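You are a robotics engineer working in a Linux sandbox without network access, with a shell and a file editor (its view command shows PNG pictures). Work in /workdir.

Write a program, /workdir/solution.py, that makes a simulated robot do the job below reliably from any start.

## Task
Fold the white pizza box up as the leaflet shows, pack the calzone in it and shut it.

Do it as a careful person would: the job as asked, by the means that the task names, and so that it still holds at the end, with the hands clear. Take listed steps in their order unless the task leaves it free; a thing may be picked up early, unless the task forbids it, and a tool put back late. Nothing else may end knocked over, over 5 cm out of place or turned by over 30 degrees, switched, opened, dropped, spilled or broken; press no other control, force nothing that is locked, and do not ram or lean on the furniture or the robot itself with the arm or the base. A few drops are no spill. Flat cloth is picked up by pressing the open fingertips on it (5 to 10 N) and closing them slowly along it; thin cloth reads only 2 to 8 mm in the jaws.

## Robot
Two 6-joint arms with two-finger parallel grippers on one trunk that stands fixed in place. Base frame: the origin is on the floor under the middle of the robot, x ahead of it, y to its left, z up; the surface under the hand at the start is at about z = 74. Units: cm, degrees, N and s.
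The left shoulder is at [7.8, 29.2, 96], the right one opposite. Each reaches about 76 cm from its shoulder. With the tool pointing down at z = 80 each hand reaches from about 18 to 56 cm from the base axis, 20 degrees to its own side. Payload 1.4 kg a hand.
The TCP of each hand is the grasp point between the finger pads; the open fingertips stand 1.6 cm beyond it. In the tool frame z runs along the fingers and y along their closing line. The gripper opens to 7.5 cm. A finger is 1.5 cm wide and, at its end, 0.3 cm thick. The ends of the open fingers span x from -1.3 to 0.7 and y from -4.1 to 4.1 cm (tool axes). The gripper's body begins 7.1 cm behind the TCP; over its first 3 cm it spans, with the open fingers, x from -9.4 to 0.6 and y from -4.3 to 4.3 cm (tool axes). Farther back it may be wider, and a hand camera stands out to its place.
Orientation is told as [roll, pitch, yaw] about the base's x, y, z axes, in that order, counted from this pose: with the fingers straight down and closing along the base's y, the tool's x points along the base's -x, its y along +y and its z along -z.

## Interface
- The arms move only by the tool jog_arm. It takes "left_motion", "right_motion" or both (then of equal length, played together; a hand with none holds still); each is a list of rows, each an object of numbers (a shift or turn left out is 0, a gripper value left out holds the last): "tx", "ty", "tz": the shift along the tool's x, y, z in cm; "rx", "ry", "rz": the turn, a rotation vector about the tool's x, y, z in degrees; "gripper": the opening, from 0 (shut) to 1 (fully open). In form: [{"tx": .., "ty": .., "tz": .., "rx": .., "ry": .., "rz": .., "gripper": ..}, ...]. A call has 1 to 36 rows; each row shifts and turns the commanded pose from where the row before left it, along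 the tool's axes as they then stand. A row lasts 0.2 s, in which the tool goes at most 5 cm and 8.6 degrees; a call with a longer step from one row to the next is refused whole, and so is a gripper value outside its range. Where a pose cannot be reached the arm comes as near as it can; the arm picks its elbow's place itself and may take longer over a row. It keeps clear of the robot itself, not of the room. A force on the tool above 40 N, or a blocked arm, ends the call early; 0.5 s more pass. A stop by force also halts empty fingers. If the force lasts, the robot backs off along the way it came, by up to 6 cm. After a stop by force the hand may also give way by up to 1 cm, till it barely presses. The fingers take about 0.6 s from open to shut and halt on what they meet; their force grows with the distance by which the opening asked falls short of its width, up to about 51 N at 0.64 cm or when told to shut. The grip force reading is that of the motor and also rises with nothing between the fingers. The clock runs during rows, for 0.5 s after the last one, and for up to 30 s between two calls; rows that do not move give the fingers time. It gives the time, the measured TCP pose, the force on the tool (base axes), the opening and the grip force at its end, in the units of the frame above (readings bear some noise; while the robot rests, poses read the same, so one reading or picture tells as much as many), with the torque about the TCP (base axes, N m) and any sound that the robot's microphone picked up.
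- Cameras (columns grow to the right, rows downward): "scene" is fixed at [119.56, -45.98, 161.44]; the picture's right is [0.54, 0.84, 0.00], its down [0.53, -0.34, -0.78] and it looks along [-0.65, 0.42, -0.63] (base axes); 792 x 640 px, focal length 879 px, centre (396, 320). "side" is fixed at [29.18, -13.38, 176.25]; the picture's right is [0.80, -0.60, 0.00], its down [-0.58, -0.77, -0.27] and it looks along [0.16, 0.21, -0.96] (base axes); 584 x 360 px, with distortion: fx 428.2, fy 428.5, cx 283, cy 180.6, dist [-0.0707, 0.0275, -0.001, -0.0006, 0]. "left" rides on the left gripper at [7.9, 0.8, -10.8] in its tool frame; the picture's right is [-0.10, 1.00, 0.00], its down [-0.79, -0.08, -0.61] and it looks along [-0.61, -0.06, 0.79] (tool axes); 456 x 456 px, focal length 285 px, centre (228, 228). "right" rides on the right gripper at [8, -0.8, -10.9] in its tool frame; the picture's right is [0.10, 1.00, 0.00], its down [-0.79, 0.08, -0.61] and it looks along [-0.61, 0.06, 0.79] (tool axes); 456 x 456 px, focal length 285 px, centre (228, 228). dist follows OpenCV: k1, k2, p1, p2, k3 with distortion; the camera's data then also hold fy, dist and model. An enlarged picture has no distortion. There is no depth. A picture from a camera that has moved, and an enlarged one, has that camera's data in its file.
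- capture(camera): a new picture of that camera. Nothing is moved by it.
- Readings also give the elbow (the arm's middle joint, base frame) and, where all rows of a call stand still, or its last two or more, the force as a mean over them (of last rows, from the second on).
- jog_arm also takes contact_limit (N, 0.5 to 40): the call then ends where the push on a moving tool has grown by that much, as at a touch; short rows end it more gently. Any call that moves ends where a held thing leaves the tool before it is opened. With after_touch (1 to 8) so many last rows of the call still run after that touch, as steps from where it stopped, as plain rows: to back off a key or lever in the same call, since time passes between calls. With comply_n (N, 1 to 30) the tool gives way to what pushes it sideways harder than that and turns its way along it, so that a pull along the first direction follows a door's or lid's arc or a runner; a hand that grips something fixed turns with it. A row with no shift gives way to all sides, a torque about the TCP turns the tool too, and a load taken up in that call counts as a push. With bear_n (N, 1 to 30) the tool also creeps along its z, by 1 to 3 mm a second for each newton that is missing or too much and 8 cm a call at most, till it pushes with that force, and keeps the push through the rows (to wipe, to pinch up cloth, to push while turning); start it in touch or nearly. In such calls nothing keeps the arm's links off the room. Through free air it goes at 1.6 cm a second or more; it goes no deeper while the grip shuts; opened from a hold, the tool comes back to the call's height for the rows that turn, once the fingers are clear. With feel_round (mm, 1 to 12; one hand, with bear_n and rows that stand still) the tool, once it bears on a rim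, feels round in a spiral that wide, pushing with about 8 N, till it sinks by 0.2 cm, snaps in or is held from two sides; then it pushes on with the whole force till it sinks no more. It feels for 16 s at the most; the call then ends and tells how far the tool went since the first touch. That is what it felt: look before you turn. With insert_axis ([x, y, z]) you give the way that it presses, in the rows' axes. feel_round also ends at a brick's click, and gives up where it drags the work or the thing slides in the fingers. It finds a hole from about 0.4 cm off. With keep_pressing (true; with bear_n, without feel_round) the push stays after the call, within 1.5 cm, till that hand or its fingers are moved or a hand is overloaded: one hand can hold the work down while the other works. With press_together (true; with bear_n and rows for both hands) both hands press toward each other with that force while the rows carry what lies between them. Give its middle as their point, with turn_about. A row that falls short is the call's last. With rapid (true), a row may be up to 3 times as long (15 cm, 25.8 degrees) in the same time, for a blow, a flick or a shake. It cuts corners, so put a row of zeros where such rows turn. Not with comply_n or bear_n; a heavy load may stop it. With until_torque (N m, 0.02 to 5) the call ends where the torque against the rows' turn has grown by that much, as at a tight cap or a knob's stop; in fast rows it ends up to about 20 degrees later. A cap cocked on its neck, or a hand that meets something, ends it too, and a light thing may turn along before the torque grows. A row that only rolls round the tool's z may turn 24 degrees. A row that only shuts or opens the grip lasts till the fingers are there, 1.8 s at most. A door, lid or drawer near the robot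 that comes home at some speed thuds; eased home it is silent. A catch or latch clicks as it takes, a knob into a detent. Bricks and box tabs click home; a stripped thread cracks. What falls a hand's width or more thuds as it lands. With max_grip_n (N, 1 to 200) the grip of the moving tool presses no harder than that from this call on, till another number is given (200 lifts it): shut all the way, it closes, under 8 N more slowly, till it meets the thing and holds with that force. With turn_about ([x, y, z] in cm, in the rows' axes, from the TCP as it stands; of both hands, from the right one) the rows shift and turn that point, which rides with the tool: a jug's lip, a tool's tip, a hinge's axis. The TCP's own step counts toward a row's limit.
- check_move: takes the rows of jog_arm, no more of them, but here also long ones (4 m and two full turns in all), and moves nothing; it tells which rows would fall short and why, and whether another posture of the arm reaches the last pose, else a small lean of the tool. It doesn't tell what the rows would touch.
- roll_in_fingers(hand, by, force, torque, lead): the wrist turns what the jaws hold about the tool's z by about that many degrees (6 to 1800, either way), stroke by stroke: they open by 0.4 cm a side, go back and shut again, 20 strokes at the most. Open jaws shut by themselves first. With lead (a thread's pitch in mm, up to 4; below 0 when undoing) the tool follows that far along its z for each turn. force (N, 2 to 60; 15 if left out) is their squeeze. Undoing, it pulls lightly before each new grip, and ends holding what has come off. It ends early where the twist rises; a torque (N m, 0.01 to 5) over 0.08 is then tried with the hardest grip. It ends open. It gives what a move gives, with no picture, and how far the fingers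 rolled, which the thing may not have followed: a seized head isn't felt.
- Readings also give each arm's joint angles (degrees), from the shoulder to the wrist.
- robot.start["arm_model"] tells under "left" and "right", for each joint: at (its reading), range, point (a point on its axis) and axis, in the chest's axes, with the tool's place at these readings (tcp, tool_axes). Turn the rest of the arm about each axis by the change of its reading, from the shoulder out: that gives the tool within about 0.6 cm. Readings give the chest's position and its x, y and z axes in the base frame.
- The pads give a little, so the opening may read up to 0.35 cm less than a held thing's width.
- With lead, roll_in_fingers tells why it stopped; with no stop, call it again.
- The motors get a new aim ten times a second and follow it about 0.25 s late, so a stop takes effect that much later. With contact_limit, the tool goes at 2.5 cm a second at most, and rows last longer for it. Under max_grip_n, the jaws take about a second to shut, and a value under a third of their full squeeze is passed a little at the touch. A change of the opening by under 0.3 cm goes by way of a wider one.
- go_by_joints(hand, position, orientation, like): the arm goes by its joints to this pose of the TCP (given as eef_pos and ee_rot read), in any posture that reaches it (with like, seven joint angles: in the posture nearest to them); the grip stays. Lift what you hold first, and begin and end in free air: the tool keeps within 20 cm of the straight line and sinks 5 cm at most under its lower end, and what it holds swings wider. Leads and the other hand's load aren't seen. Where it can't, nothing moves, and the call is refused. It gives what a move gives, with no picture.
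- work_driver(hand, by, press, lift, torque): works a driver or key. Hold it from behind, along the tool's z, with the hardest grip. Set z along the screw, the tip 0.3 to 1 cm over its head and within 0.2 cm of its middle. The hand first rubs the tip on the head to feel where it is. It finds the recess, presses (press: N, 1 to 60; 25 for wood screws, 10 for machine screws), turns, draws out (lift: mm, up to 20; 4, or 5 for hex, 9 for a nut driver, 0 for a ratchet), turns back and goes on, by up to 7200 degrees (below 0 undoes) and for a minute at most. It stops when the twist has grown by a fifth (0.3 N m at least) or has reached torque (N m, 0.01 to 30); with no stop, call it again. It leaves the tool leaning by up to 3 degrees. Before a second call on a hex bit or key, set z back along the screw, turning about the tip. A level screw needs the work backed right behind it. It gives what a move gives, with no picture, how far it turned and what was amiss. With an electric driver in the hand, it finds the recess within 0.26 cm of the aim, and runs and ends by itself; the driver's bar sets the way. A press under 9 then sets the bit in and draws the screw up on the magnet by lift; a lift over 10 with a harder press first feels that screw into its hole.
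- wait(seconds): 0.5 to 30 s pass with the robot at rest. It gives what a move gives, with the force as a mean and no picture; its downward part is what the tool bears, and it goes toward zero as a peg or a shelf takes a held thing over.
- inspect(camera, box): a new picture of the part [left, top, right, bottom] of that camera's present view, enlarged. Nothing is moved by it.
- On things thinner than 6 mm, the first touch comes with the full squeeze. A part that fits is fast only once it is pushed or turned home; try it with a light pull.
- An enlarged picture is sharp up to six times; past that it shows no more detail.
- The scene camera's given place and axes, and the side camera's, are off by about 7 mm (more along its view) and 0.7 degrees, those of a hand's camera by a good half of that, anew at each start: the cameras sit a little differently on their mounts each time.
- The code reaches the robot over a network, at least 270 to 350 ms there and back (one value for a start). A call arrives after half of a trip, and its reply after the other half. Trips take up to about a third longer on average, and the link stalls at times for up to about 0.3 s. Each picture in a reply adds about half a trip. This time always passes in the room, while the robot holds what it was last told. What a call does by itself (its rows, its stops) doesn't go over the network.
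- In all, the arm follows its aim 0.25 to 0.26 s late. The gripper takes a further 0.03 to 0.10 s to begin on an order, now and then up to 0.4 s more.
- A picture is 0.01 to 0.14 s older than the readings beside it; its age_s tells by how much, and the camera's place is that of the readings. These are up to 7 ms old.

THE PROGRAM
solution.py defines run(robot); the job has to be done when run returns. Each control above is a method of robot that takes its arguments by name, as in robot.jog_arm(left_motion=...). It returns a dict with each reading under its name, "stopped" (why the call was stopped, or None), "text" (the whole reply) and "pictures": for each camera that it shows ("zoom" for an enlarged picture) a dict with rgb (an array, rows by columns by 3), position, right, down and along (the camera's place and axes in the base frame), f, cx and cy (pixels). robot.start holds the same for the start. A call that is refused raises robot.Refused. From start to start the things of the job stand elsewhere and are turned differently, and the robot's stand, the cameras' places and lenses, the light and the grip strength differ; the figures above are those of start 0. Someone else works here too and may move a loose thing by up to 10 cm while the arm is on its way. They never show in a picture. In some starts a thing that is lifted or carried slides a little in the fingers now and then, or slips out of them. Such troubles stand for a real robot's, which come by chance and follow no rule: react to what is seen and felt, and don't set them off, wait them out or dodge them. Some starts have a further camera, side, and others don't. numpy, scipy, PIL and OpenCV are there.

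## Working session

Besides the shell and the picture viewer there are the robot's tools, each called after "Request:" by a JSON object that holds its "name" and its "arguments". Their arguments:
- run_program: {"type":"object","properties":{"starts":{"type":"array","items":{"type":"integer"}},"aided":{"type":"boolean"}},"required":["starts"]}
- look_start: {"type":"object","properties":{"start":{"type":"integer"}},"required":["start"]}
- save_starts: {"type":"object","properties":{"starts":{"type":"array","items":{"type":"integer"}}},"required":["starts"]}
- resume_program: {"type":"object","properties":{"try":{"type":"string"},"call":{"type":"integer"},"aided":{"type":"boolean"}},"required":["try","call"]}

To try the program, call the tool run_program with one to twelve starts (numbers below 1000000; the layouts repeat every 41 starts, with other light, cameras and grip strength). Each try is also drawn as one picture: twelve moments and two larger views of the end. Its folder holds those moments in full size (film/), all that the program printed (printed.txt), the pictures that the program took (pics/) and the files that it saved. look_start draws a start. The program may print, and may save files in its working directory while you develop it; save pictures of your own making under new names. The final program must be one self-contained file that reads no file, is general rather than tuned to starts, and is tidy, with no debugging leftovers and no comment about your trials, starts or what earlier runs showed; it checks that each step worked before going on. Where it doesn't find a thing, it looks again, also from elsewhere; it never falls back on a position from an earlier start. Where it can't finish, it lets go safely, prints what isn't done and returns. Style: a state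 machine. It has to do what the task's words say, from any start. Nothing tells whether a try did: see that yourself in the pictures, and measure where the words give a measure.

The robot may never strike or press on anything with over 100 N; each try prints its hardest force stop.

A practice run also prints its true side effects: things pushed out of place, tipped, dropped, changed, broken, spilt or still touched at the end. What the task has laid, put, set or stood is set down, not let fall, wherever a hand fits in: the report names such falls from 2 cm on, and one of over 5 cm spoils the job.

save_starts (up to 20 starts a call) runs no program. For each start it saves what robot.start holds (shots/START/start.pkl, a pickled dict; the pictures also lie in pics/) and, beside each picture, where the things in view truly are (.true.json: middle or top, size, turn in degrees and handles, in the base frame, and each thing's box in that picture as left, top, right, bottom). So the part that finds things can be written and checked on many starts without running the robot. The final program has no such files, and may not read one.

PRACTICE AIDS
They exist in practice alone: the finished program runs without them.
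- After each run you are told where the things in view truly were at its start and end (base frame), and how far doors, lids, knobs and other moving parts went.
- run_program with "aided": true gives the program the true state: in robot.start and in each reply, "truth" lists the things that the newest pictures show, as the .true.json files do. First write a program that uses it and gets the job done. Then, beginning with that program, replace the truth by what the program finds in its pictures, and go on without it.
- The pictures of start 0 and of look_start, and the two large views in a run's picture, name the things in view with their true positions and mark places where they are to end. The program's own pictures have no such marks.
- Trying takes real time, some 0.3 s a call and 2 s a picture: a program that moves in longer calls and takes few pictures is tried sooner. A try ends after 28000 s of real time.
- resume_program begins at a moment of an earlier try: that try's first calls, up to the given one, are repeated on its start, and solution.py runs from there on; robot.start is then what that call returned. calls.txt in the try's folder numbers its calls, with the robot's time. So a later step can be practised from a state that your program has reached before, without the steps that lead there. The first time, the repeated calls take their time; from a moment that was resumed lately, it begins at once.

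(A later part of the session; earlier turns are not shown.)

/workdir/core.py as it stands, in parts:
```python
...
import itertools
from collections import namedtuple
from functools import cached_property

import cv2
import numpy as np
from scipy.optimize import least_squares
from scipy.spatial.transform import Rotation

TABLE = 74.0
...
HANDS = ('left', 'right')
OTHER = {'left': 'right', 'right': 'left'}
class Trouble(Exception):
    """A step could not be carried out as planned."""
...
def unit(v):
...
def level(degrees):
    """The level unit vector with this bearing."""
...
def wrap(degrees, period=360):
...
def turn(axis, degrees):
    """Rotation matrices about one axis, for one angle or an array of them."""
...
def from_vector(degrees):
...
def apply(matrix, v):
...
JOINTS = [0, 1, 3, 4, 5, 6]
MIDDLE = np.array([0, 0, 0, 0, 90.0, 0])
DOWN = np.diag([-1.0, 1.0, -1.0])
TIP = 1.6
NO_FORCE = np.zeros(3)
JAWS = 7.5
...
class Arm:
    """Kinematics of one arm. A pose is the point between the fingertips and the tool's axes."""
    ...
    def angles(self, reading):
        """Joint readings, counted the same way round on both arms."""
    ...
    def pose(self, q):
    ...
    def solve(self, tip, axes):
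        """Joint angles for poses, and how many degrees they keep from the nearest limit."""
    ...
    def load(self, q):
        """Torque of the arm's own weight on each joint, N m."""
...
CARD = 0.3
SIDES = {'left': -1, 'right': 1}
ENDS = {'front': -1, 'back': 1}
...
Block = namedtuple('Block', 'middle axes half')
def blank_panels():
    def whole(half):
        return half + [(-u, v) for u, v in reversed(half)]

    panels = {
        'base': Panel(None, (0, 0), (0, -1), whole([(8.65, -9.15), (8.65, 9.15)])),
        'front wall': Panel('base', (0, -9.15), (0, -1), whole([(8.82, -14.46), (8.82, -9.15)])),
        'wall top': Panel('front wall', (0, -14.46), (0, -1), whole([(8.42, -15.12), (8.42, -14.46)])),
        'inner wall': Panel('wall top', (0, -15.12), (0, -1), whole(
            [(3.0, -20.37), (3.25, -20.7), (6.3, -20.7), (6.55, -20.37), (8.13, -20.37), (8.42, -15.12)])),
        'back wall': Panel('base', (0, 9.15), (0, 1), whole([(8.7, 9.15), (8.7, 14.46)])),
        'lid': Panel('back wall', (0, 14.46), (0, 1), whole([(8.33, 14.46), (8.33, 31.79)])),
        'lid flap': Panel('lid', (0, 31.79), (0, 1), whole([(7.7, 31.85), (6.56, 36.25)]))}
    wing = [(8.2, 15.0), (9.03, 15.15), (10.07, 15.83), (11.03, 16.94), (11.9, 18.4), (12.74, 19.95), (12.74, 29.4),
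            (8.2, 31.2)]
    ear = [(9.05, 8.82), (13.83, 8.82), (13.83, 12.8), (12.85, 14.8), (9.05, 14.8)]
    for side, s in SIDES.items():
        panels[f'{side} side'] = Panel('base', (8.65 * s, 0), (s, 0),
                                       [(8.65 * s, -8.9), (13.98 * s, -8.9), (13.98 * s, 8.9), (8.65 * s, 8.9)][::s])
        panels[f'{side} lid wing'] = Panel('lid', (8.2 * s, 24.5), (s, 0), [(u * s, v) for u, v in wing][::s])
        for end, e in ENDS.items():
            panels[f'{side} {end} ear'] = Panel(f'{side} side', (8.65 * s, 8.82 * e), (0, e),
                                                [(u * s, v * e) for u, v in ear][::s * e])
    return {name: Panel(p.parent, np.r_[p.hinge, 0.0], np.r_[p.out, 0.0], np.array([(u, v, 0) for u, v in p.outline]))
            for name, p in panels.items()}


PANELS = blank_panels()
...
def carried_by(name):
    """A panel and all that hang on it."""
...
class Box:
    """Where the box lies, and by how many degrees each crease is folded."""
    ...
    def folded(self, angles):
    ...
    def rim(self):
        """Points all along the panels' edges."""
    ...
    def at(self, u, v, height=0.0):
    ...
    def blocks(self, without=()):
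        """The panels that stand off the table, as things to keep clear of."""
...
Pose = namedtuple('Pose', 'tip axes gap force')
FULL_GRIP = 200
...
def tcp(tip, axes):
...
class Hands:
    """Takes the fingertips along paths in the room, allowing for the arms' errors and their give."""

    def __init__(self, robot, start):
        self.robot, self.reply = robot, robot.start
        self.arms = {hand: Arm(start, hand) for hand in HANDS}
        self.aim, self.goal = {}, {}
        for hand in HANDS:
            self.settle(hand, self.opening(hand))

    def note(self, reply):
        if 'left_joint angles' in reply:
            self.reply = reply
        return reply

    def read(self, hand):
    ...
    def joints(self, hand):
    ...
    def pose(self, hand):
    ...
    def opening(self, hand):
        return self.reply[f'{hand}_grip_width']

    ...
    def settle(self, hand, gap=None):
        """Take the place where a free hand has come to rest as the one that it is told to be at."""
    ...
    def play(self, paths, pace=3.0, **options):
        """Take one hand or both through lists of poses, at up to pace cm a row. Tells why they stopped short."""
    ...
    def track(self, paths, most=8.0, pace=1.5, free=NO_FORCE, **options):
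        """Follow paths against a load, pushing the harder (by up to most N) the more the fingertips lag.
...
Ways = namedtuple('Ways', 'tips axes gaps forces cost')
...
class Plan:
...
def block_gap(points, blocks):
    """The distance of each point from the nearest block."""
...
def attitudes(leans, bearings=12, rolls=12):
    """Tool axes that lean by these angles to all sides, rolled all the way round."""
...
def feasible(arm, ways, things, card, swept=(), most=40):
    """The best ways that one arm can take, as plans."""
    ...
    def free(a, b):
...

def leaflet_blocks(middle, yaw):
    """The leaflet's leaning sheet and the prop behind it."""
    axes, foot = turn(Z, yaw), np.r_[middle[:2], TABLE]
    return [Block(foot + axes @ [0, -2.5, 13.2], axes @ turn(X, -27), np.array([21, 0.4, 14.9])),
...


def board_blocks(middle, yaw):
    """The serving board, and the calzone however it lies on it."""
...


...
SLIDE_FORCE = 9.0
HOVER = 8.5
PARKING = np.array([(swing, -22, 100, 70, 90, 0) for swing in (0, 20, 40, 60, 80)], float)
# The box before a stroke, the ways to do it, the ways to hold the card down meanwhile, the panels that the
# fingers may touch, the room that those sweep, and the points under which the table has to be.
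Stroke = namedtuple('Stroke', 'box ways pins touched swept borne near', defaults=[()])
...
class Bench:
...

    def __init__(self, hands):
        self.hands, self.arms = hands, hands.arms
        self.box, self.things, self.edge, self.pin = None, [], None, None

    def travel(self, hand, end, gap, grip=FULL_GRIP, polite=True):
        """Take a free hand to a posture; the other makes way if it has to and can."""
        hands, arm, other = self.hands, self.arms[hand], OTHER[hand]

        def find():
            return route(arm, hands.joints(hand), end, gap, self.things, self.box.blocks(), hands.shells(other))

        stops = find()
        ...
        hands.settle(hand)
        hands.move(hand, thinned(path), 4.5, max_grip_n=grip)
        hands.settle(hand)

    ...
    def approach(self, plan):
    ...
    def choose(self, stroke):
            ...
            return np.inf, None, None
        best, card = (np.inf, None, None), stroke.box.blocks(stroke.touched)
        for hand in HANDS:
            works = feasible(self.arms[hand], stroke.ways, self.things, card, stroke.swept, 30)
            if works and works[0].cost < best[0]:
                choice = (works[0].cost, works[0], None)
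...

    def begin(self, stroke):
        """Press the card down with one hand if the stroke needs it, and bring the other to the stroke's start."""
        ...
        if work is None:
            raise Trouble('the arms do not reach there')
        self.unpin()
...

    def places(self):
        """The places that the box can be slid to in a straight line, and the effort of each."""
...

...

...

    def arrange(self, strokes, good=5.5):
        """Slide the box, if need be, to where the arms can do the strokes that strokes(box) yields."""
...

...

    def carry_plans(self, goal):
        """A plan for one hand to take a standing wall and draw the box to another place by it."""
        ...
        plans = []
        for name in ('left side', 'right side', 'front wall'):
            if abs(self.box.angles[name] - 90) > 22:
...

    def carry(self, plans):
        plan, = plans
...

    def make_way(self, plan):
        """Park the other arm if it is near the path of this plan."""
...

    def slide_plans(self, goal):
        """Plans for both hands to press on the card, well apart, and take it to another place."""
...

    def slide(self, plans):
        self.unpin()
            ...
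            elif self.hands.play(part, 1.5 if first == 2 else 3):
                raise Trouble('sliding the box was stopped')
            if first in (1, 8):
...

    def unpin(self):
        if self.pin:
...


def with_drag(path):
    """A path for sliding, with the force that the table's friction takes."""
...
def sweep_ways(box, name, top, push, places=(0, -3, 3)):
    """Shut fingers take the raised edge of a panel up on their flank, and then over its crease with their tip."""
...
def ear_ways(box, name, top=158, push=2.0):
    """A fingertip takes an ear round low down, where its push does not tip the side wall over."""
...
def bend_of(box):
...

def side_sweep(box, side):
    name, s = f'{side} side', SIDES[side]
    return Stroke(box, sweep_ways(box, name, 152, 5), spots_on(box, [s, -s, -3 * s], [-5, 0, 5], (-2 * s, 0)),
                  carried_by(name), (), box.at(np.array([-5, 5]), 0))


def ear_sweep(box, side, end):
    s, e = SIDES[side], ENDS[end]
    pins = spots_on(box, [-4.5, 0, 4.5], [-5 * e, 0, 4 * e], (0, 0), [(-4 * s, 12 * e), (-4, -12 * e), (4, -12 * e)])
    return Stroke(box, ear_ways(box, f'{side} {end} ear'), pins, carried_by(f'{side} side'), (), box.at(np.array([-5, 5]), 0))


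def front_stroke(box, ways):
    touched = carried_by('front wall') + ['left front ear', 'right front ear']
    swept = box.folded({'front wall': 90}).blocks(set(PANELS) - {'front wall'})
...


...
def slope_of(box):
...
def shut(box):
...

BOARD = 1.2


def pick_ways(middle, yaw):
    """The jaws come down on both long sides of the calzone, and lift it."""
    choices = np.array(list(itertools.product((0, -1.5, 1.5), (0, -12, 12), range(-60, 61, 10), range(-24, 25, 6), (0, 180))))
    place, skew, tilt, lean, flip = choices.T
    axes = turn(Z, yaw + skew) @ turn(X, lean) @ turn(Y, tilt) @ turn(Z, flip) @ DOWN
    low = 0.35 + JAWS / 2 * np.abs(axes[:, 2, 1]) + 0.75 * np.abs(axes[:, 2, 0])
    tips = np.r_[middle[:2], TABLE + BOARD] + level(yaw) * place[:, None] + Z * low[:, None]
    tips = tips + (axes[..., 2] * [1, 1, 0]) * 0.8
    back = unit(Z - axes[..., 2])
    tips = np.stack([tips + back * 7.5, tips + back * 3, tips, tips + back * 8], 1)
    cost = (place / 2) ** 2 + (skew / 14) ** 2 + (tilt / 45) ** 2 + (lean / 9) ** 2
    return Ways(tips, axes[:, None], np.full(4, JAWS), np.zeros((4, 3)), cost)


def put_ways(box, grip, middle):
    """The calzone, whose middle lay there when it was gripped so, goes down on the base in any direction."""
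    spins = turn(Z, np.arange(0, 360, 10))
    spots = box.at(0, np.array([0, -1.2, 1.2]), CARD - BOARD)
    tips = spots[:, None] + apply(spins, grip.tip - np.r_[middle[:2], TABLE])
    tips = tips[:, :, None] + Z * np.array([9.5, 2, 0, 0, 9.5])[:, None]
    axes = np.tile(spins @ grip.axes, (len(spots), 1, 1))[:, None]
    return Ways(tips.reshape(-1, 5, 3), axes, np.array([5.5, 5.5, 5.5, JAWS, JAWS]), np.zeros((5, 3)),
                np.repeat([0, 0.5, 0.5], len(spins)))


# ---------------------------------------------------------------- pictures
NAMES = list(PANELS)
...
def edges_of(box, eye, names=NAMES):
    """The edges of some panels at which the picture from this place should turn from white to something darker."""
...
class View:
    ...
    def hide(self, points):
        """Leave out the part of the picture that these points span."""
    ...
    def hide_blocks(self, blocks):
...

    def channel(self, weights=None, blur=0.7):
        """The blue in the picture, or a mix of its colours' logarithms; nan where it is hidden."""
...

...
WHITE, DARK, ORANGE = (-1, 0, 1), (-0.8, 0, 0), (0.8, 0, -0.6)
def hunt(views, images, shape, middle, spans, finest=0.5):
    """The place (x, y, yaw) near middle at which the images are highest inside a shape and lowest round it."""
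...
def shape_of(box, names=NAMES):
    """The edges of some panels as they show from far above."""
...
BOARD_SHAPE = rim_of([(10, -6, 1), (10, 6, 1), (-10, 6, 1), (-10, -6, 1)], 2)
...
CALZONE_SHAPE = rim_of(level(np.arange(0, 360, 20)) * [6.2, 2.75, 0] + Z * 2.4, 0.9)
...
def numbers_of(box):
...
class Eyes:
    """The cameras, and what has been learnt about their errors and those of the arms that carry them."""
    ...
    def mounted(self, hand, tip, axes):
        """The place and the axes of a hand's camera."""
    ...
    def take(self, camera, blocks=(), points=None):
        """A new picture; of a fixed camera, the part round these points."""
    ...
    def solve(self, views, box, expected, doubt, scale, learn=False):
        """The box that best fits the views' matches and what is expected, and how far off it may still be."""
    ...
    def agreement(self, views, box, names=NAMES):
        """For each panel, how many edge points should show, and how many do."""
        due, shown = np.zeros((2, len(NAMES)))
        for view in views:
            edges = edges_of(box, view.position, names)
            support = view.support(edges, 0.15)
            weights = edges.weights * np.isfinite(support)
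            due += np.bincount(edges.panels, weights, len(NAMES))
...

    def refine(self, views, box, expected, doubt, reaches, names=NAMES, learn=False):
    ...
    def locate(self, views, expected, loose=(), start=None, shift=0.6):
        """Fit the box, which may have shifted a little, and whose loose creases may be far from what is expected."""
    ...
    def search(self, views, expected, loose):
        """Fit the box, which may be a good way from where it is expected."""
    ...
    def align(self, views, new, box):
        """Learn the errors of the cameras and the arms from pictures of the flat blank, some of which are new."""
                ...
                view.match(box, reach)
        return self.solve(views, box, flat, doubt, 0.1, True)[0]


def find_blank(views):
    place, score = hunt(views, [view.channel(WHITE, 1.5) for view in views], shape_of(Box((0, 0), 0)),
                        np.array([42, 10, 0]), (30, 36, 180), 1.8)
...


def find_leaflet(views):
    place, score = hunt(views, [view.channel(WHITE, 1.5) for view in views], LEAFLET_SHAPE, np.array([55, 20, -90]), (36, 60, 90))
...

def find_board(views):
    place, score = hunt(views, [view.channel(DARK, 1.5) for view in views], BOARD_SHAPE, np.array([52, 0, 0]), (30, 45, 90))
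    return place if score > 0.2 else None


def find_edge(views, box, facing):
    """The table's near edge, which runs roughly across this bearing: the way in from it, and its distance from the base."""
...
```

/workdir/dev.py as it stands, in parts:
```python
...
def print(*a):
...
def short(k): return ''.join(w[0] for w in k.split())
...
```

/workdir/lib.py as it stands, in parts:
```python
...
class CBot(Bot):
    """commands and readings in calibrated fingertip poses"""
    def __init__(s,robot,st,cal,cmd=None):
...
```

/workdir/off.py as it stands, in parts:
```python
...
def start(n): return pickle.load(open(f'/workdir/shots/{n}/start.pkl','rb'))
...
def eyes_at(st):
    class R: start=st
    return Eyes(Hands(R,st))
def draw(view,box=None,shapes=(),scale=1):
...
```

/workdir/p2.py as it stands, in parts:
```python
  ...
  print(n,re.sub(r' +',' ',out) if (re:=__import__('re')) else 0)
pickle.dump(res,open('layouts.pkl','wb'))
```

```bash
cd /workdir; mkdir -p old; cp -r src old/src_truth; cp dev.py old/dev_truth.py; python3 - <<'EOF'
p='src/d_hands.py'; s=open(p).read()
s=s.replace('''    def __init__(self, robot, start):
        self.robot, self.reply = robot, robot.start
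        self.arms = {hand: Arm(start, hand) for hand in HANDS}
''','''    def __init__(self, robot):
        self.robot, self.reply, self.clicks = robot, robot.start, 0
        self.arms = {hand: Arm(robot.start, hand) for hand in HANDS}
''')
s=s.replace('''            self.reply = reply
        return reply''','''            self.reply = reply
        self.clicks += sum(line.count('click') for line in reply['text'].splitlines() if line.startswith('heard'))
        return reply''')
open(p,'w').write(s)

p='src/f_work.py'; s=open(p).read()
s=s.replace('''    def __init__(self, hands):
        self.hands, self.arms = hands, hands.arms
        self.box, self.things, self.edge, self.pin = None, [], None, None
''','''    def __init__(self, hands):
        self.hands, self.arms = hands, hands.arms
        self.box = self.leaflet = self.board = self.edge = self.pin = None
        self.whim, self.random = 0.0, np.random.default_rng(0)

    @property
    def things(self):
        return leaflet_blocks(self.leaflet) + board_blocks(self.board)
''')
old=s[s.index("    def begin(self, stroke):"):s.index("    def places(self):")]
s=s.replace(old,'')
old=s[s.index("    def arrange(self"):s.index("    def carry_plans(")]
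s=s.replace(old,'''    def better_place(self, rate):
        """A place at which rate(box, limit) is lower and the plans that take the box there; None if it may stay."""
        best = (rate(self.box, np.inf), None, None)
        if best[0] < EASY:
            return None
        for effort, box in self.places():
            if effort + 1.5 >= best[0]:
                break
            cost = rate(box, best[0] - effort - 0.5) + effort + 0.5
            plans = (self.carry_plans(box) or self.slide_plans(box)) if cost < best[0] else None
            if plans:
                best = (cost, box, plans)
        if not np.isfinite(best[0]):
            raise Trouble('there is no place for the box where the arms reach it')
        return best[1] and best[1:]

    def rate(self, strokes, box, limit):
        """The cost of the hardest of these strokes on a box, as far as it is under the limit."""
        worst = 0
        for stroke in strokes:
            worst = max(worst, self.choose(stroke(box))[0])
            if worst >= limit:
                break
        return worst

''')
s=s.replace("HOVER = 8.5\n","HOVER = 8.5\nEASY = 5.5\n")
s=s.replace('''        best, card = (np.inf, None, None), stroke.box.blocks(stroke.touched)
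        for hand in HANDS:
            works = feasible(self.arms[hand], stroke.ways,''','''        best, card = (np.inf, None, None), stroke.box.blocks(stroke.touched)
        ways = stroke.ways._replace(cost=stroke.ways.cost + self.whim * self.random.random(len(stroke.ways.cost)))
        for hand in HANDS:
            works = feasible(self.arms[hand], ways,''')
old=s[s.index("    def carry(self, plans):"):s.index("    def make_way(")]
s=s.replace(old,'')
old=s[s.index("    def slide(self, plans):"):s.index("    def unpin(")]
s=s.replace(old,'')
open(p,'w').write(s)

p='src/e_plan.py'; s=open(p).read()
s=s.replace("def leaflet_blocks(middle, yaw):","def leaflet_blocks(place):").replace("def board_blocks(middle, yaw):","def board_blocks(place):").replace("axes, foot = turn(Z, yaw), np.r_[middle[:2], TABLE]","axes, foot = turn(Z, place[2]), np.r_[place[:2], TABLE]")
open(p,'w').write(s)

p='src/g_folds.py'; s=open(p).read()
old=s[s.index("BOARD = 1.2"):]
s=s.replace(old,'''BOARD = 1.2
# Where the calzone lies: the middle of its underside, and the bearing of its length.
Lie = namedtuple('Lie', 'foot yaw')


def pick_ways(calzone):
    """The jaws come down on both long sides of the calzone, and lift it."""
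    choices = np.array(list(itertools.product((0, -1.5, 1.5), (0, -12, 12), range(-60, 61, 10), range(-24, 25, 6), (0, 180))))
    place, skew, tilt, lean, flip = choices.T
    axes = turn(Z, calzone.yaw + skew) @ turn(X, lean) @ turn(Y, tilt) @ turn(Z, flip) @ DOWN
    low = 0.35 + JAWS / 2 * np.abs(axes[:, 2, 1]) + 0.75 * np.abs(axes[:, 2, 0])
    tips = calzone.foot + level(calzone.yaw) * place[:, None] + Z * low[:, None] + axes[..., 2] * [0.8, 0.8, 0]
    back = unit(Z - axes[..., 2])
    tips = np.stack([tips + back * 7.5, tips + back * 3, tips, tips + back * 8], 1)
    cost = (place / 2) ** 2 + (skew / 14) ** 2 + (tilt / 45) ** 2 + (lean / 9) ** 2
    return Ways(tips, axes[:, None], np.full(4, JAWS), np.zeros((4, 3)), cost)


def put_ways(box, grip, calzone):
    """The calzone, which lay there when it was gripped so, goes down on the base in any direction."""
    rolls = turn(Z, np.arange(0, 360, 10))
    spots = box.at(0, np.array([0, -1.2, 1.2]), CARD)
    tips = spots[:, None] + apply(rolls, grip.tip - calzone.foot)
    tips = tips[:, :, None] + Z * np.array([9.5, 2, 0, 0, 9.5])[:, None]
    axes = np.tile(rolls @ grip.axes, (len(spots), 1, 1))[:, None]
    return Ways(tips.reshape(-1, 5, 3), axes, np.array([5.5, 5.5, 5.5, JAWS, JAWS]), np.zeros((5, 3)),
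                np.repeat([0, 0.5, 0.5], len(rolls)))
''')
open(p,'w').write(s)
EOF
cat > src/j_work.py <<'EOF'


# ---------------------------------------------------------------- looking and doing

LOOKOUTS = np.array([(swing, -22, 100, 85, 90, 0) for swing in (0, -40, -20, 20)], float)
# The line of sight, in a hand camera's axes, to the part of its picture that the fingers leave free.
FREE_SIGHT = unit([0, -0.36, 1])


def mirrored(q, hand):
    return q * [1 if hand == 'left' else -1, 1, 1, 1, 1, 1]


def shut_jaws(pose, gap=0.0):
    return pose._replace(gap=gap)


class Worker(Bench):
    """The bench with eyes: it finds things, and aims each stroke by what it sees just before."""

    def __init__(self, robot):
        super().__init__(Hands(robot))
        self.eyes = Eyes(self.hands)
        self.contents = []

    def lookout(self, posture):
        """Both arms go to a posture that is high and near their shoulders; gives their pictures from there."""
        paths = {hand: [Pose(*arm.pose(q), JAWS, NO_FORCE) for q in np.linspace(self.hands.joints(hand), mirrored(posture, hand), 9)[1:]]
                 for hand, arm in self.arms.items()}
        trouble = self.hands.play(paths, 4.5)
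        if trouble:
            raise Trouble(f'the arms were stopped: {trouble}')
        for hand in HANDS:
            self.hands.settle(hand)
        return [self.eyes.take(hand) for hand in HANDS]

    def outlooks(self, hand, targets, distances, most=40):
        """Plans for a hand to have one of the targets in the free part of its camera's picture."""
        axes = attitudes((0, 20, 40), 8, 12)
        position, camera = self.eyes.mounted(hand, np.zeros(3), axes)
        tips = np.array([target - position - camera @ FREE_SIGHT * distance for target in targets for distance in distances])
        axes = np.tile(axes, (len(tips), 1, 1))
        tips = tips.reshape(-1, 3)
        high = tips[:, 2] > TABLE + HOVER
        ways = Ways(tips[high, None], axes[high, None], np.zeros(1), np.zeros((1, 3)), self.random.random(high.sum()))
        room = [block._replace(half=block.half + 2) for block in self.things + self.box.blocks()]
        return feasible(self.arms[hand], ways, room, [], most=most)

    def in_sight(self, plan, points):
        """Which of these points the camera has in the free part of its picture at a plan's start."""
        position, axes = self.eyes.mounted(plan.hand, *plan.path[0][:2])
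        local = (points - position) @ axes
        x, y = (local[:, :2] / np.maximum(local[:, 2:], 0.01)).T
        return (np.abs(x) < 0.76) & (y > -0.76) & (y < np.minimum(np.abs(x) - 0.25, 0.3))

    def view_from_elsewhere(self, box, names, views):
        """A hand's picture of some panels, from another side than these views."""
        target = np.concatenate([box.outline(name) for name in names]).mean(0)
        sides = unit(np.array([view.position for view in views if view.camera in HANDS] + [target - Z]) - target)

        def merit(plan):
            position = self.eyes.mounted(plan.hand, *plan.path[0][:2])[0]
            edges = edges_of(box, position, NAMES if 'base' in names else names)
            return (np.sqrt(edges.weights @ self.in_sight(plan, edges.points)) * min(1 - (sides @ unit(position - target)).max(), 0.15)
                    / (1 + np.abs(plan.q[0] - self.hands.joints(plan.hand)).max() / 200))

        plans = [plan for hand in HANDS for plan in self.outlooks(hand, [target], (22, 30), 25)]
        if not plans:
            raise Trouble('no hand can look at the box')
        plan = max(plans, key=merit)
        self.approach(plan)
        return self.eyes.take(plan.hand, self.screens)

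    @property
    def screens(self):
        """What may stand between a camera and the box."""
        return leaflet_blocks(self.leaflet) + self.contents

    def fixed_views(self, box, margin):
        points = box.rim()
        return [self.eyes.take(camera, self.screens, points + unit(points - box.middle) * margin) for camera in self.eyes.fixed]

    def look(self, expected, loose=()):
        """Find the box, which should be as expected but for its loose creases; look from elsewhere until that is sure."""
        self.unpin()
        self.box = expected
        views = [self.eyes.take(hand, self.screens) for hand in HANDS] + self.fixed_views(expected, 3)
        fit = self.eyes.locate(views, expected, loose)
        if 'base' in fit.unsure:
            views = views[:2] + self.fixed_views(expected, 14)
            fit = self.eyes.search(views, expected, loose)
        for _ in range(3):
            if 'base' not in fit.unsure:
                self.box = fit.box
            if not fit.unsure:
                return
            views.append(self.view_from_elsewhere(self.box, fit.unsure, views))
            fit = self.eyes.search(views, expected, loose) if 'base' in fit.unsure else self.eyes.locate(views, expected, loose, fit.box)
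        if 'base' in fit.unsure:
            raise Trouble('the box is not to be seen')
        self.box = fit.box

    def aim(self, plan, ways):
        """With a hand at a plan's start, see that the box is still there; gives the plan's path for the box as it is."""
        views = [self.eyes.take(plan.hand, self.screens)]
        fit = self.eyes.locate(views, self.box, shift=0.4)
        if fit.unsure:
            views += self.fixed_views(self.box, 3)
            fit = self.eyes.locate(views, self.box, shift=0.4)
        if 'base' in fit.unsure or np.abs(numbers_of(fit.box) - numbers_of(self.box)).max() > 15 or np.linalg.norm(fit.box.middle - self.box.middle) > 1.5:
            raise Trouble('the box is not as it was')
        self.box = fit.box
        view, first = views[0], plan.path[1]
        astray = view.slack[3:] + np.cross(np.radians(view.slack[:3]), first.tip - view.pivot)
        return nearest_path(ways(self.box), first, -astray)

    def arrange(self, rate):
        """Take the box, if need be, to a place for which rate(box, limit) is low."""
        for _ in range(3):
            move = self.better_place(rate)
            if not move:
                return
            goal, plans = move
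            (self.slide if len(plans) > 1 else self.carry)(plans)
            self.look(goal)
            if rate(self.box, np.inf) < np.inf:
                return

    def carry(self, plans):
        plan, = plans
        hand, hands = plan.hand, self.hands
        self.make_way(plan)
        self.approach(plan)
        path = self.aim(plan, self.carried(plan))
        hands.move(hand, path[1:2], 2)
        hands.move(hand, path[2:3] * 5 + path[3:7], 1.5, max_grip_n=30)
        hands.move(hand, path[7:8] * 4 + path[8:], 2)
        hands.settle(hand)

    def carried(self, plan):
        """A plan's ways as they are for a box that lies a little differently."""
        middle = self.box.middle
        return lambda box: plan.ways._replace(tips=plan.ways.tips + box.middle - middle)

    def slide(self, plans):
        hands = self.hands
        self.make_way(plans[0])
        for plan in plans:
            self.approach(plan)
        self.aim(plans[0], self.carried(plans[0]))
        paths = {plan.hand: with_drag(plan.path) for plan in plans}
        for first, last in ((1, 2), (2, 4), (4, 8), (8, 10)):
            part = {hand: path[first:last] for hand, path in paths.items()}
            if first == 4:
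                hands.track(part, free=Z)
            elif hands.play(part, 1.5 if first == 2 else 3):
                raise Trouble('sliding the box was stopped')
            if first in (1, 8):
                for hand in HANDS:
                    hands.settle(hand)

    def begin(self, stroke, *later):
        """Get ready for stroke(box): the box within reach for it and later ones, one hand holding it if need be.

        Gives the other hand, which is then at the stroke's start, its path, and the path of the one that holds.
        """
        hands, held = self.hands, None
        self.arrange(partial(self.rate, (stroke, *later)))
        _, work, pin = self.choose(stroke(self.box))
        if work is None:
            raise Trouble('the arms do not reach there')
        self.make_way(pin or work)
        if pin:
            self.approach(pin)
            pin.path = held = self.aim(pin, lambda box: stroke(box).pins)
            hands.move(pin.hand, held[1:2])
            hands.settle(pin.hand)
            self.pin = pin
            hands.move(pin.hand, held[2:4], 1.5)
        self.approach(work)
        return work.hand, self.aim(work, lambda box: stroke(box).ways), held

    def come_down(self, hand, path):
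        self.hands.move(hand, path[1:2])
        self.hands.settle(hand)

    def break_crease(self, name):
        """Pinch a flat panel's edge up."""
        hands = self.hands
        hand, path, _ = self.begin(partial(pinch, name=name))
        self.come_down(hand, path)
        hands.move(hand, [path[2], path[3], path[3]], 1.0)
        hands.move(hand, [shut_jaws(pose) for pose in path[3:4] * 5 + path[4:8]], 1.5, max_grip_n=14)
        hands.move(hand, [path[7]._replace(force=path[7].force * 0.3)] * 5 + path[8:], 2.5, max_grip_n=FULL_GRIP)
        hands.settle(hand)
        self.look(self.box.folded({name: 22}), [name])

    def sweep(self, stroke, name, hold, rest):
        """Fold a panel well past where it is to rest, hold it there, and let it spring back."""
        hands = self.hands
        hand, path, _ = self.begin(stroke)
        self.come_down(hand, path)
        hands.move(hand, path[2:5], 1.0)
        hands.track({hand: path[5:]})
        hands.wait(hold)
        back = [pose._replace(force=NO_FORCE, tip=pose.tip - unit(pose.force) * 0.3) for pose in path[:6:-1]]
        hands.move(hand, back + path[:1], 1.8)
        hands.settle(hand)
        self.look(self.box.folded({name: rest}), [name])

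    def let_go(self):
        """Take both hands out of whatever they are in, and up."""
        for hand in sorted(HANDS, key=lambda hand: bool(self.pin and self.pin.hand == hand)):
            gap = self.hands.opening(hand)
            self.hands.settle(hand, gap + 1.5 if gap > 0.15 else 0)
            here = self.hands.goal[hand]
            rise = TABLE + HOVER + 1.5 - here.tip[2]
            if rise > 2:
                out = here._replace(tip=here.tip - here.axes[:, 2] * min(rise, 3))
                self.hands.play({hand: [here] * 4 + [out, out._replace(tip=np.r_[out.tip[:2], here.tip[2] + rise])]}, 2, max_grip_n=FULL_GRIP)
                self.hands.settle(hand)
        self.pin = None


def nearest_path(ways, pose, shift):
    """Of some ways, the one whose second pose is nearest to this, shifted."""
    axes = np.broadcast_to(ways.axes, ways.tips.shape + (3,))
    k = np.argmin(np.linalg.norm(ways.tips[:, 1] - pose.tip, axis=-1) + 10 * np.linalg.norm(axes[:, 1] - pose.axes, axis=(1, 2)))
    return [Pose(*pose) for pose in zip(ways.tips[k] + shift, axes[k], ways.gaps, ways.forces)]
EOF
cat > src/k_job.py <<'EOF'


# ---------------------------------------------------------------- the job

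FRONT = carried_by('front wall')
EARS = [f'{side} {end} ear' for end in ENDS for side in SIDES]
WINGS = [f'{side} lid wing' for side in SIDES]
LATCHED = {'front wall': 90, 'wall top': 80, 'inner wall': 100, 'left side': 89, 'right side': 89,
           'left front ear': 90, 'right front ear': 90}
SHUT = {'back wall': 88, 'lid': 93, 'lid flap': 86, **dict.fromkeys(WINGS, 90)}
CREASED = 18
SOFT_GRIP = 5
# What each state is to bring about, and how often it may be entered.
STATES = {
    'survey': ('finding the blank, the leaflet and the board', 3),
    'calibrate': ('measuring the arms against the blank', 3),
    'crease_front': ('creasing the inner wall', 9),
    'raise_sides': ('raising the side walls', 20),
    'fold_ears': ('folding the ears in', 16),
    'raise_front': ('raising the front wall', 8),
    'roll_front': ('rolling the inner wall in and latching it', 9),
    'fold_flap': ('folding the flap of the lid', 10),
    'fold_wings': ('folding the wings of the lid', 22),
    'raise_lid': ('raising the back wall and the lid', 7),
    'pack': ('packing the calzone', 9),
    'shut_lid': ('shutting the lid', 7),
    'finish': ('clearing the hands', 3),
    'recover': ('getting clear and finding the box again', 25)}


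class Job(Worker):
    """The state machine. Each state takes one step, looks at the outcome and names the state that follows."""

    def __init__(self, robot):
        super().__init__(robot)
        self.views, self.strokes, self.interrupted = [], Counter(), 'survey'

    def run(self, state='survey'):
        visits = Counter()
        while state:
            visits[state] += 1
            if visits[state] > STATES[state][1]:
                return self.give_up(self.interrupted if state == 'recover' else state)
            try:
                following = getattr(self, state)()
            except (Trouble, self.hands.robot.Refused) as trouble:
                print(f'Trouble while {STATES[state][0]}: {trouble}')
                self.interrupted = self.interrupted if state == 'recover' else state
                self.whim += 0.7
                following = 'recover'
            if 'recover' not in (state, following):
                self.whim = 0.0
            state = following
        print('The box is folded, the calzone is in it and the lid is shut.')

    def give_up(self, state):
        with suppress(Trouble, self.hands.robot.Refused):
            self.let_go()
        left = list(STATES)[list(STATES).index(state):-2] or [state]
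        print('Not done: ' + '; '.join(STATES[name][0] for name in left) + '.')

    def recover(self):
        self.let_go()
        if self.edge:
            self.look(self.box)
        return self.interrupted

    def survey(self):
        """Find the blank and what stands round it, from more lookouts if the first are not enough."""
        views = []
        for k, posture in enumerate(LOOKOUTS):
            views += self.lookout(posture)
            if k in (0, 3):
                views += [self.eyes.take(camera) for camera in self.eyes.fixed]
            self.box = self.eyes.find_blank(views) if k else None
            if self.box and self.find_things(views):
                self.views = views
                return 'calibrate'
        raise Trouble('they are not all to be seen')

    def find_things(self, views):
        views = [view.without(map(self.box.outline, NAMES)) for view in views]
        self.leaflet, self.board = find_leaflet(views), find_board(views)
        return self.leaflet is not None and self.board is not None

    def calibrate(self):
        """Each hand looks at the blank from many sides, which tells how its arm and its camera err."""
        views, targets = self.views, self.box.at(np.array([0, -9, 9, 0, 0]), np.array([0, 0, 0, -12, 18]))
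        points = edges_of(self.box, self.box.middle + Z * 99).points
        for hand in HANDS:
            plans = [plan for plan in self.outlooks(hand, targets, (24, 32), 300) if self.in_sight(plan, points).sum() > 70]
            for plan in tour(plans, self.hands.joints(hand), 8):
                with suppress(Trouble):
                    self.approach(plan)
                    views.append(self.eyes.take(hand, self.screens))
                    self.box = self.eyes.align(views, views[-1:], self.box)
                    for each in HANDS:
                        self.hands.settle(each)
        views = [view for view in views if self.eyes.shows(view, self.box)]
        if min(sum(view.camera == hand for view in views) for hand in HANDS) < 4 or not self.find_things(views):
            return 'survey'
        self.box = self.eyes.align(views, [], self.box)
        self.edge = find_edge([view.without(map(self.box.outline, NAMES), self.things) for view in views], self.box, self.leaflet[2] + 90)
        self.views = []
        return 'crease_front' if self.edge else 'survey'

    def crease_front(self):
        """The inner wall's edge is bent up now, while a hand still has room to pinch it."""
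        if sum(self.box.angles[name] for name in FRONT) > CREASED:
            return 'raise_sides'
        self.break_crease('inner wall')
        return 'crease_front'

    def wanting(self, names, angle, ease):
        """Those of these creases that are not folded far enough; each stroke on one lowers the demand."""
        return [name for name in names if self.box.angles[name] < angle - ease * min(self.strokes[name], 3)]

    def raise_sides(self):
        for name in self.wanting(['left side', 'right side'], 84, 4)[:1]:
            if self.box.angles[name] < CREASED:
                self.break_crease(name)
            else:
                self.sweep(partial(side_sweep, name=name, top=152 + 6 * min(self.strokes[name], 2)), name, 25, 85)
                self.strokes[name] += 1
            return 'raise_sides'
        return 'fold_ears'

    def fold_ears(self):
        names, hands = self.wanting(EARS, 88, 3), self.hands
        if not names:
            return 'raise_front'
        name = min(names, key=lambda name: self.choose(ear_sweep(self.box, name))[0])
        hand, path, _ = self.begin(partial(ear_sweep, name=name))
        self.come_down(hand, path)
        hands.move(hand, path[2:4], 1.0)
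        hands.track({hand: path[4:-2]}, 4)
        hands.wait(15)
        hands.move(hand, path[-2:], 1.5)
        hands.settle(hand)
        self.strokes[name] += 1
        self.look(self.box.folded({name: 92}), [name])
        return 'fold_ears'

    def raise_front(self):
        hands = self.hands
        if self.box.angles['front wall'] > 35:
            return 'roll_front'
        hand, path, _ = self.begin(partial(front_stroke, ways=raise_ways),
                                   lambda box: front_stroke(box.folded({'front wall': 52}), roll_ways))
        self.come_down(hand, path)
        hands.move(hand, path[2:5], 1.0)
        hands.track({hand: path[5:]})
        hands.wait(10)
        end = path[-1]._replace(force=NO_FORCE)
        hands.move(hand, [end._replace(tip=end.tip + Z * up - self.box.v * out) for up, out in ((1.5, 1), (3, 4), (3, 8))], 1.5)
        hands.settle(hand)
        self.look(self.box.folded({'front wall': 52, 'wall top': 32, 'inner wall': 28}), ['front wall', 'inner wall'])
        return 'raise_front'

    def roll_front(self):
        """Roll the inner wall in, squeeze the double wall flat, and stroke its inside down until the tabs click home."""
        hands, box = self.hands, self.box
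        if box.angles['front wall'] > 82 and bend_of(box) > 165:
            return 'fold_flap'
        hand, path, _ = self.begin(partial(front_stroke, ways=roll_ways))
        box, clicks = self.box, hands.clicks
        self.come_down(hand, path)
        hands.move(hand, path[2:4], 1.0)
        hands.track({hand: path[4:]}, 7, free=box.v, max_grip_n=20)
        wall = Pose(box.at(0, -8.7, path[-1].tip[2] - TABLE), path[-1].axes, 0, NO_FORCE)
        for rise in (0.5, 1.8, 1.8):
            grip = wall._replace(tip=wall.tip + Z * rise)
            hands.move(hand, [shut_jaws(grip, 1.9)] * 2 * (rise > 1) + [grip] * 6, 1.5, max_grip_n=50)
            for out, down in ((6, 4), (10, 8), (10, 12), (14, 16), (14, 22)):
                if hands.clicks < clicks + 2:
                    hands.move(hand, [grip._replace(force=-Z * down - box.v * out)] * 5, max_grip_n=7)
            if hands.clicks >= clicks + 2:
                break
        hands.move(hand, [shut_jaws(wall, 3)] * 4 + [wall._replace(gap=3, tip=wall.tip + Z * HOVER)], max_grip_n=FULL_GRIP)
        hands.settle(hand)
        sprung = {'front wall': 53, 'wall top': 46, 'inner wall': 55}
        self.look(self.box.folded(LATCHED if hands.clicks > clicks else sprung), ['front wall', 'inner wall'])
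        return 'roll_front'

    def fold_flap(self):
        """The flap is folded only part of the way, as its spring is what holds the lid shut."""
        if self.box.angles['lid flap'] < CREASED:
            self.break_crease('lid flap')
        elif self.wanting(['lid flap'], 52, 4):
            self.sweep(partial(lid_sweep, name='lid flap', top=110 + 10 * min(self.strokes['lid flap'], 2)), 'lid flap', 3, 62)
            self.strokes['lid flap'] += 1
        else:
            return 'fold_wings'
        return 'fold_flap'

    def fold_wings(self):
        names = self.wanting(WINGS, 86, 2)
        if not names:
            return 'raise_lid'
        name = max(names, key=self.box.angles.get)
        if self.box.angles[name] < CREASED:
            self.break_crease(name)
        else:
            self.sweep(partial(lid_sweep, name=name, top=150 + 6 * min(self.strokes[name], 2)), name, 10 + 10 * min(self.strokes[name], 2), 89)
            self.strokes[name] += 1
        return 'fold_wings'

    def raise_lid(self):
        hands = self.hands
        if slope_of(self.box) > 8:
            return 'pack'
        hand, path, _ = self.begin(hoist)
        hands.move(hand, path[1:2], 2)
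        hands.move(hand, path[2:3] * 5, max_grip_n=12)
        hands.move(hand, [pose._replace(force=Z * 2) for pose in path[3:-2]], 1.5)
        hands.wait(8)
        hands.move(hand, path[-4:-6:-1], 1.5)
        loose = shut_jaws(path[-5], 2.5)
        hands.move(hand, [loose] * 4 + [loose._replace(tip=loose.tip + Z * 8)], max_grip_n=FULL_GRIP)
        hands.settle(hand)
        self.look(self.box.folded({'back wall': 14}), ['back wall'])
        return 'raise_lid'

    def see_calzone(self, views, near, span):
        """Where the calzone lies, on the board, on the table or in the box; None if these views do not show it."""
        place = find_calzone(views, near, span)
        if place is None:
            return None
        foot = np.r_[place[:2], TABLE]
        in_box = np.abs((foot - self.box.middle) @ self.box.axes).max() < 8
        return Lie(foot + Z * (CARD if in_box else BOARD * (block_gap(foot, board_blocks(self.board)[:1]) < 0)), place[2])

    def locate_calzone(self):
        """Find the calzone with the fixed cameras or from the lookouts, then from close above."""
        views = [self.eyes.take(camera) for camera in (*self.eyes.fixed, *HANDS)]
        calzone = self.see_calzone(views, (self.board + self.box.middle) / 2, 32)
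        if calzone is None:
            for hand in HANDS:
                self.travel(hand, mirrored(LOOKOUTS[2], hand), JAWS)
            views = [self.eyes.take(camera) for camera in (*self.eyes.fixed, *HANDS)]
            calzone = self.see_calzone(views, (self.board + self.box.middle) / 2, 32)
        if calzone is None:
            raise Trouble('the calzone is not to be seen')
        board = find_board(views, self.board, 14)
        self.board = self.board if board is None else board
        return self.see_calzone(views, calzone.foot, 2) or calzone

    def pack_plans(self, calzone, box):
        """The cost of packing the calzone in a box, and the best plans to pick it up and to put it down."""
        best = (np.inf, None, None)
        for arm in self.arms.values():
            for pick in feasible(arm, pick_ways(calzone), leaflet_blocks(self.leaflet), box.blocks(), most=6):
                for put in feasible(arm, put_ways(box, pick.path[2], calzone), leaflet_blocks(self.leaflet), box.blocks(), most=1):
                    best = min(best, (pick.cost / 3 + put.cost, pick, put), key=lambda plans: plans[0])
        return best

    def pack(self):
        hands = self.hands
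        calzone = self.locate_calzone()
        if np.abs((calzone.foot - self.box.middle) @ self.box.axes).max() < 4.5:
            self.contents = [Block(calzone.foot + Z * 1.5, turn(Z, calzone.yaw), np.array([6.2, 2.8, 1.5]))]
            return 'shut_lid'
        self.arrange(lambda box, _: self.pack_plans(calzone, box)[0])
        _, pick, put = self.pack_plans(calzone, self.box)
        if pick is None:
            raise Trouble('no arm reaches both the calzone and the box')
        hand = pick.hand
        self.make_way(pick)
        self.make_way(put)
        self.approach(pick)
        seen = self.see_calzone([self.eyes.take(hand)], calzone.foot, 3)
        if seen is None or np.linalg.norm(seen.foot - calzone.foot) > 2.5 or abs(wrap(seen.yaw - calzone.yaw, 180)) > 20:
            return 'pack'
        calzone = Lie(seen.foot, calzone.yaw + wrap(seen.yaw - calzone.yaw, 180))
        path = nearest_path(pick_ways(calzone), pick.path[1], 0)
        self.come_down(hand, path)
        hands.track({hand: path[2:3]}, 4)
        hands.move(hand, [shut_jaws(hands.goal[hand])] * 9, max_grip_n=SOFT_GRIP)
        hands.move(hand, [shut_jaws(path[3])], 1.5, max_grip_n=SOFT_GRIP)
        if hands.opening(hand) > 2:
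            self.travel(hand, put.q[0], 0, SOFT_GRIP)
        if hands.opening(hand) > 2:
            path = nearest_path(put_ways(self.box, path[2], calzone), put.path[1], 0)
            hands.move(hand, [shut_jaws(pose) for pose in path[1:3]], 1.5, max_grip_n=SOFT_GRIP)
            hands.move(hand, path[3:4] * 4 + path[4:], 2)
        hands.settle(hand)
        return 'pack'

    def shut_lid(self):
        """One hand brings the lid over from behind while the other tucks its flap in behind the front wall."""
        hands = self.hands
        if slope_of(self.box) > 175:
            return 'finish'
        hand, path, tuck = self.begin(shut)
        tuck, other = tuck[4:], OTHER[hand]
        self.come_down(hand, path)
        hands.move(hand, path[2:4], 1.0)
        hands.track({hand: path[4:-len(tuck)]}, 3)
        for k, (pushing, tucking) in enumerate(zip(path[-len(tuck):], tuck)):
            if k < 8:
                hands.track({hand: [pushing], other: [tucking]}, 3)
            else:
                hands.play({hand: [pushing] * 2, other: [tucking] * 2}, 1.5)
        self.pin = None
        for each in HANDS:
            hands.settle(each)
        hands.wait(10)
        self.contents = []
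        self.look(self.box.folded(SHUT), ['lid'])
        return 'shut_lid'

    def finish(self):
        for hand in HANDS:
            self.travel(hand, mirrored(PARKING[1], hand), 0)
        self.look(self.box, ['lid'])
        return None if slope_of(self.box) > 175 else 'shut_lid'


def tour(plans, start, count):
    """Some of the plans, with postures as unlike as can be, in an order that keeps the ways between them short."""
    postures, chosen = np.array([start] + [plan.q[0] for plan in plans]), [0]
    apart = np.linalg.norm((postures[:, None] - postures) * [1.5, 1.5, 1.5, 1, 1, 0.5], axis=-1)
    for _ in range(min(count, len(plans))):
        chosen.append(apart[chosen].min(0).argmax())
    order = [chosen.pop(0)]
    while chosen:
        order.append(chosen.pop(apart[order[-1], chosen].argmin()))
    return [plans[k - 1] for k in order[1:]]


def run(robot):
    Job(robot).run()
EOF
python3 - <<'EOF'
p='/workdir/src/a_base.py'; s=open(p).read()
s=s.replace("from collections import namedtuple\nfrom functools import cached_property\n","from collections import Counter, namedtuple\nfrom contextlib import suppress\nfrom copy import copy\nfrom functools import cached_property, partial\n").replace("from scipy.optimize import least_squares\n","")
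open(p,'w').write(s)
p='/workdir/src/g_folds.py'; s=open(p).read()
s=s.replace('''def side_sweep(box, side):
    name, s = f'{side} side', SIDES[side]
    return Stroke(box, sweep_ways(box, name, 152, 5),''','''def side_sweep(box, name, top):
    s = PANELS[name].out[0]
    return Stroke(box, sweep_ways(box, name, top, 5),''')
s=s.replace('''def ear_sweep(box, side, end):
    s, e = SIDES[side], ENDS[end]
''','''def ear_sweep(box, name):
    side = PANELS[name].parent
    s, e = PANELS[side].out[0], PANELS[name].out[1]
''').replace("ear_ways(box, f'{side} {end} ear'), pins, carried_by(f'{side} side')","ear_ways(box, name), pins, carried_by(side)")
open(p,'w').write(s)
p='/workdir/src/h_see.py'; s=open(p).read()
s=s.replace('''    def channel(''','''    def without(self, outlines, blocks=()):
        """The same view, with more of it left out."""
        view = copy(self)
        view.hidden = self.hidden.copy()
        view.hide_blocks(blocks)
        for outline in outlines:
            view.hide(outline)
        return view

    def channel(''')
open(p,'w').write(s)
p='/workdir/src/i_eyes.py'; s=open(p).read()
old=s[s.index("\ndef find_blank(views):"):s.index("def find_leaflet(")]
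s=s.replace(old,'''    def shows(self, view, box):
        due, shown = self.agreement([view], box)
        return shown.sum() > 0.6 * due.sum() + 10

    def find_blank(self, views):
        """Find the flat blank anywhere, either way round, and learn first errors of the cameras from it."""
        place, _ = hunt(views, [view.channel(WHITE, 1.5) for view in views], shape_of(Box((0, 0), 0)),
                        np.array([42, 10, 0]), (30, 36, 180), 1.8)
        box = Box(place, place[2])
        for box in (box, Box(box.at(0, 16), box.yaw + 180)):
            self.errors = {name: errors * 0 for name, errors in self.errors.items()}
            self.relax(views)
            box = self.align(views, views, box)
            due, shown = self.agreement(views, box)
            if shown.sum() > 0.65 * due.sum() + 40:
                return box
        return None

    def relax(self, views):
        """Put the views' cameras where the errors that have been learnt say."""
        for hand, arm in self.arms.items():
            arm.offsets, arm.sag = self.errors[hand][6:12], self.errors[hand][12:]
        for view in views:
            view.slack = np.zeros(6)
            self.place(view)


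''')
s=s.replace('''        for view in views:
            view.slack = np.zeros(6)
            self.place(view)
        box, _ = self.refine(''','''        self.relax(views)
        box, _ = self.refine(''')
s=s.replace('''def find_board(views):
    place, score = hunt(views, [view.channel(DARK, 1.5) for view in views], BOARD_SHAPE, np.array([52, 0, 0]), (30, 45, 90))
    return place if score > 0.2 else None
''','''def find_board(views, near=(58, -5), span=30):
    place, score = hunt(views, [view.channel(DARK, 1.5) for view in views], BOARD_SHAPE, np.r_[near[:2], 0], (span, span, 90))
    return place if score > 0.2 else None


def find_calzone(views, near, span):
    place, score = hunt(views, [view.channel(ORANGE, 1.0) for view in views], CALZONE_SHAPE, np.r_[near[:2], 0], (span, span, 90), 0.2)
    return place if score > 0.3 else None
''')
s=s.replace("        return self.solve(views, box, flat, doubt, 0.1, True)[0]\n\n    def shows","        return self.solve(views, box, flat, doubt, 0.1, True)[0]\n\n    def shows")
open(p,'w').write(s)
EOF
sed -i 's/Hands(R,st)/Hands(R)/' off.py
cat > mock.py <<'EOF'
"""Planning-only run of the whole job on the saved layouts."""
from off import *
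import sys, builtins
LAY=pickle.load(open('layouts.pkl','rb'))
class Fake:
    class Refused(Exception): pass
    def __init__(s,n):
        s.start=start(n); s.r={k:v for k,v in s.start.items() if k.endswith(('angles','width'))}; s.arms={h:Arm(s.start,h) for h in HANDS}; s.t=0; s.calls=0; s.hold=False
    def wait(s,seconds): s.t+=seconds; return {**s.r,'text':'','stopped':None}
    def jog_arm(s,**k):
        text=''
        for h,a in s.arms.items():
            rows=k.get(h+'_motion')
            if not rows: continue
            tip,R=a.pose(a.angles(s.r[h+'_joint angles'])); p=tcp(tip,R)
            for r in rows:
                assert np.linalg.norm([r['tx'],r['ty'],r['tz']])<=5 and np.linalg.norm([r['rx'],r['ry'],r['rz']])<=8.6
                p=p+R@[r['tx'],r['ty'],r['tz']]; R=R@from_vector([r['rx'],r['ry'],r['rz']])
            q,room=a.solve(p+TIP*R[:,2],R); full=np.zeros(7); full[JOINTS]=MIDDLE+a.signs*(q-MIDDLE)
            s.r[h+'_joint angles']=full; s.r[h+'_grip_width']=max(rows[-1]['gripper']*JAWS,5*(k.get('max_grip_n')==5)); n=len(rows)
            if k.get('max_grip_n')==7: text='heard: click, click'
        s.t+=n*.2+.9; s.calls+=1
        return {**s.r,'text':text,'stopped':None}
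class Mock(Job):
    def __init__(s,n):
        super().__init__(Fake(n)); lf,bd,ed,bx,cz=LAY[n]; s.log=[]
        s.leaflet=lf; s.board=np.r_[cz[:2],cz[2]]; s.edge=ed; s.box=Box(bx,bx[2]); s.cz=Lie(np.r_[cz[:2],TABLE+BOARD],cz[2]); s.t0=time.process_time()
        s.eyes.take=lambda *a:None
        for h in HANDS: s.travel(h,mirrored(LOOKOUTS[0],h),0)
    def look(s,expected,loose=()):
        s.unpin(); s.box=expected
        if loose: s.log.append(''.join(w[0] for w in loose[0].split())+f':{s.cost:.0f}')
    def choose(s,k):
        r=super().choose(k); s.cost=r[0]; return r
    def aim(s,plan,ways): return nearest_path(ways(s.box),plan.path[1],0)
    def better_place(s,rate):
        t=time.process_time(); r=super().better_place(rate); t=time.process_time()-t
        if r: d=numbers_of(r[0])[:3]; s.log.append(f"[{'SC'[len(r[1])==1]} {d[0]:.0f},{d[1]:.0f},{d[2]:.0f} {t:.0f}s]")
        elif t>2: s.log.append(f'[stay {t:.0f}s]')
        return r
    def locate_calzone(s): return s.cz
    def see_calzone(s,*a):
        c=s.cz; s.cz=Lie(s.box.at(0,0,CARD),0); return c
    def recover(s):
        s.fails=getattr(s,'fails',0)+1
        if s.fails>2: raise KeyboardInterrupt
        return super().recover()
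if __name__=='__main__':
  for n in map(int,sys.argv[1:]):
    m=Mock(n); core.print=lambda x:m.log.append('<'+x.replace('Trouble while ','')+'>')
    try: m.run('crease_front')
    except KeyboardInterrupt: pass
    print(n,f'cpu {time.process_time()-m.t0:.0f} sim {m.hands.robot.t:.0f} calls {m.hands.robot.calls}',' '.join(m.log).replace('The box is folded, the calzone is in it and the lid is shut.','DONE'),flush=True)
EOF
python3 mk.py; python3 - <<'EOF'
import pickle,numpy as np,sys
sys.path.insert(0,'/workdir')
from core import level
L=pickle.load(open('/workdir/layouts.pkl','rb'))
for n,d in {2:14,12:14.8,19:14.5,26:11.4,25:20.3}.items():
    lf,bd,ed,bx,cz=L[n]; L[n]=(lf,bd,(level(45),d),bx,cz)
pickle.dump(L,open('/workdir/layouts.pkl','wb'))
EOF
export OMP_NUM_THREADS=1 OPENBLAS_NUM_THREADS=1; timeout 500 python3 mock.py 22
```

```text
22 cpu 70 sim 898 calls 381 iw:1 [S 38,6,48 1s] ls:0 ls:1 rs:0 rs:1 lfe:1 rbe:2 [C 30,6,8 9s] rfe:2 [C 38,-3,8 9s] lbe:4 fw:0 fw:0 lf:0 lf:1 llw:2 [C 50,-3,48 25s] llw:1 rlw:0 rlw:1 bw:1 [C 44,-0,32 15s] l:2 l:2 <DONE>
```

```bash
cd /workdir; ls src; export OMP_NUM_THREADS=1 OPENBLAS_NUM_THREADS=1; (python3 mock.py 0 2 4 6 8 10 12 14 16 18 20 24 26 28 > mockA.txt 2>&1 &) ; (python3 mock.py 1 3 5 7 9 11 13 15 17 19 21 23 25 27 29 > mockB.txt 2>&1 &); nproc
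```

```text
a_base.py
b_arm.py
c_box.py
d_hands.py
e_plan.py
f_work.py
g_folds.py
h_see.py
i_eyes.py
j_work.py
k_job.py
1
```

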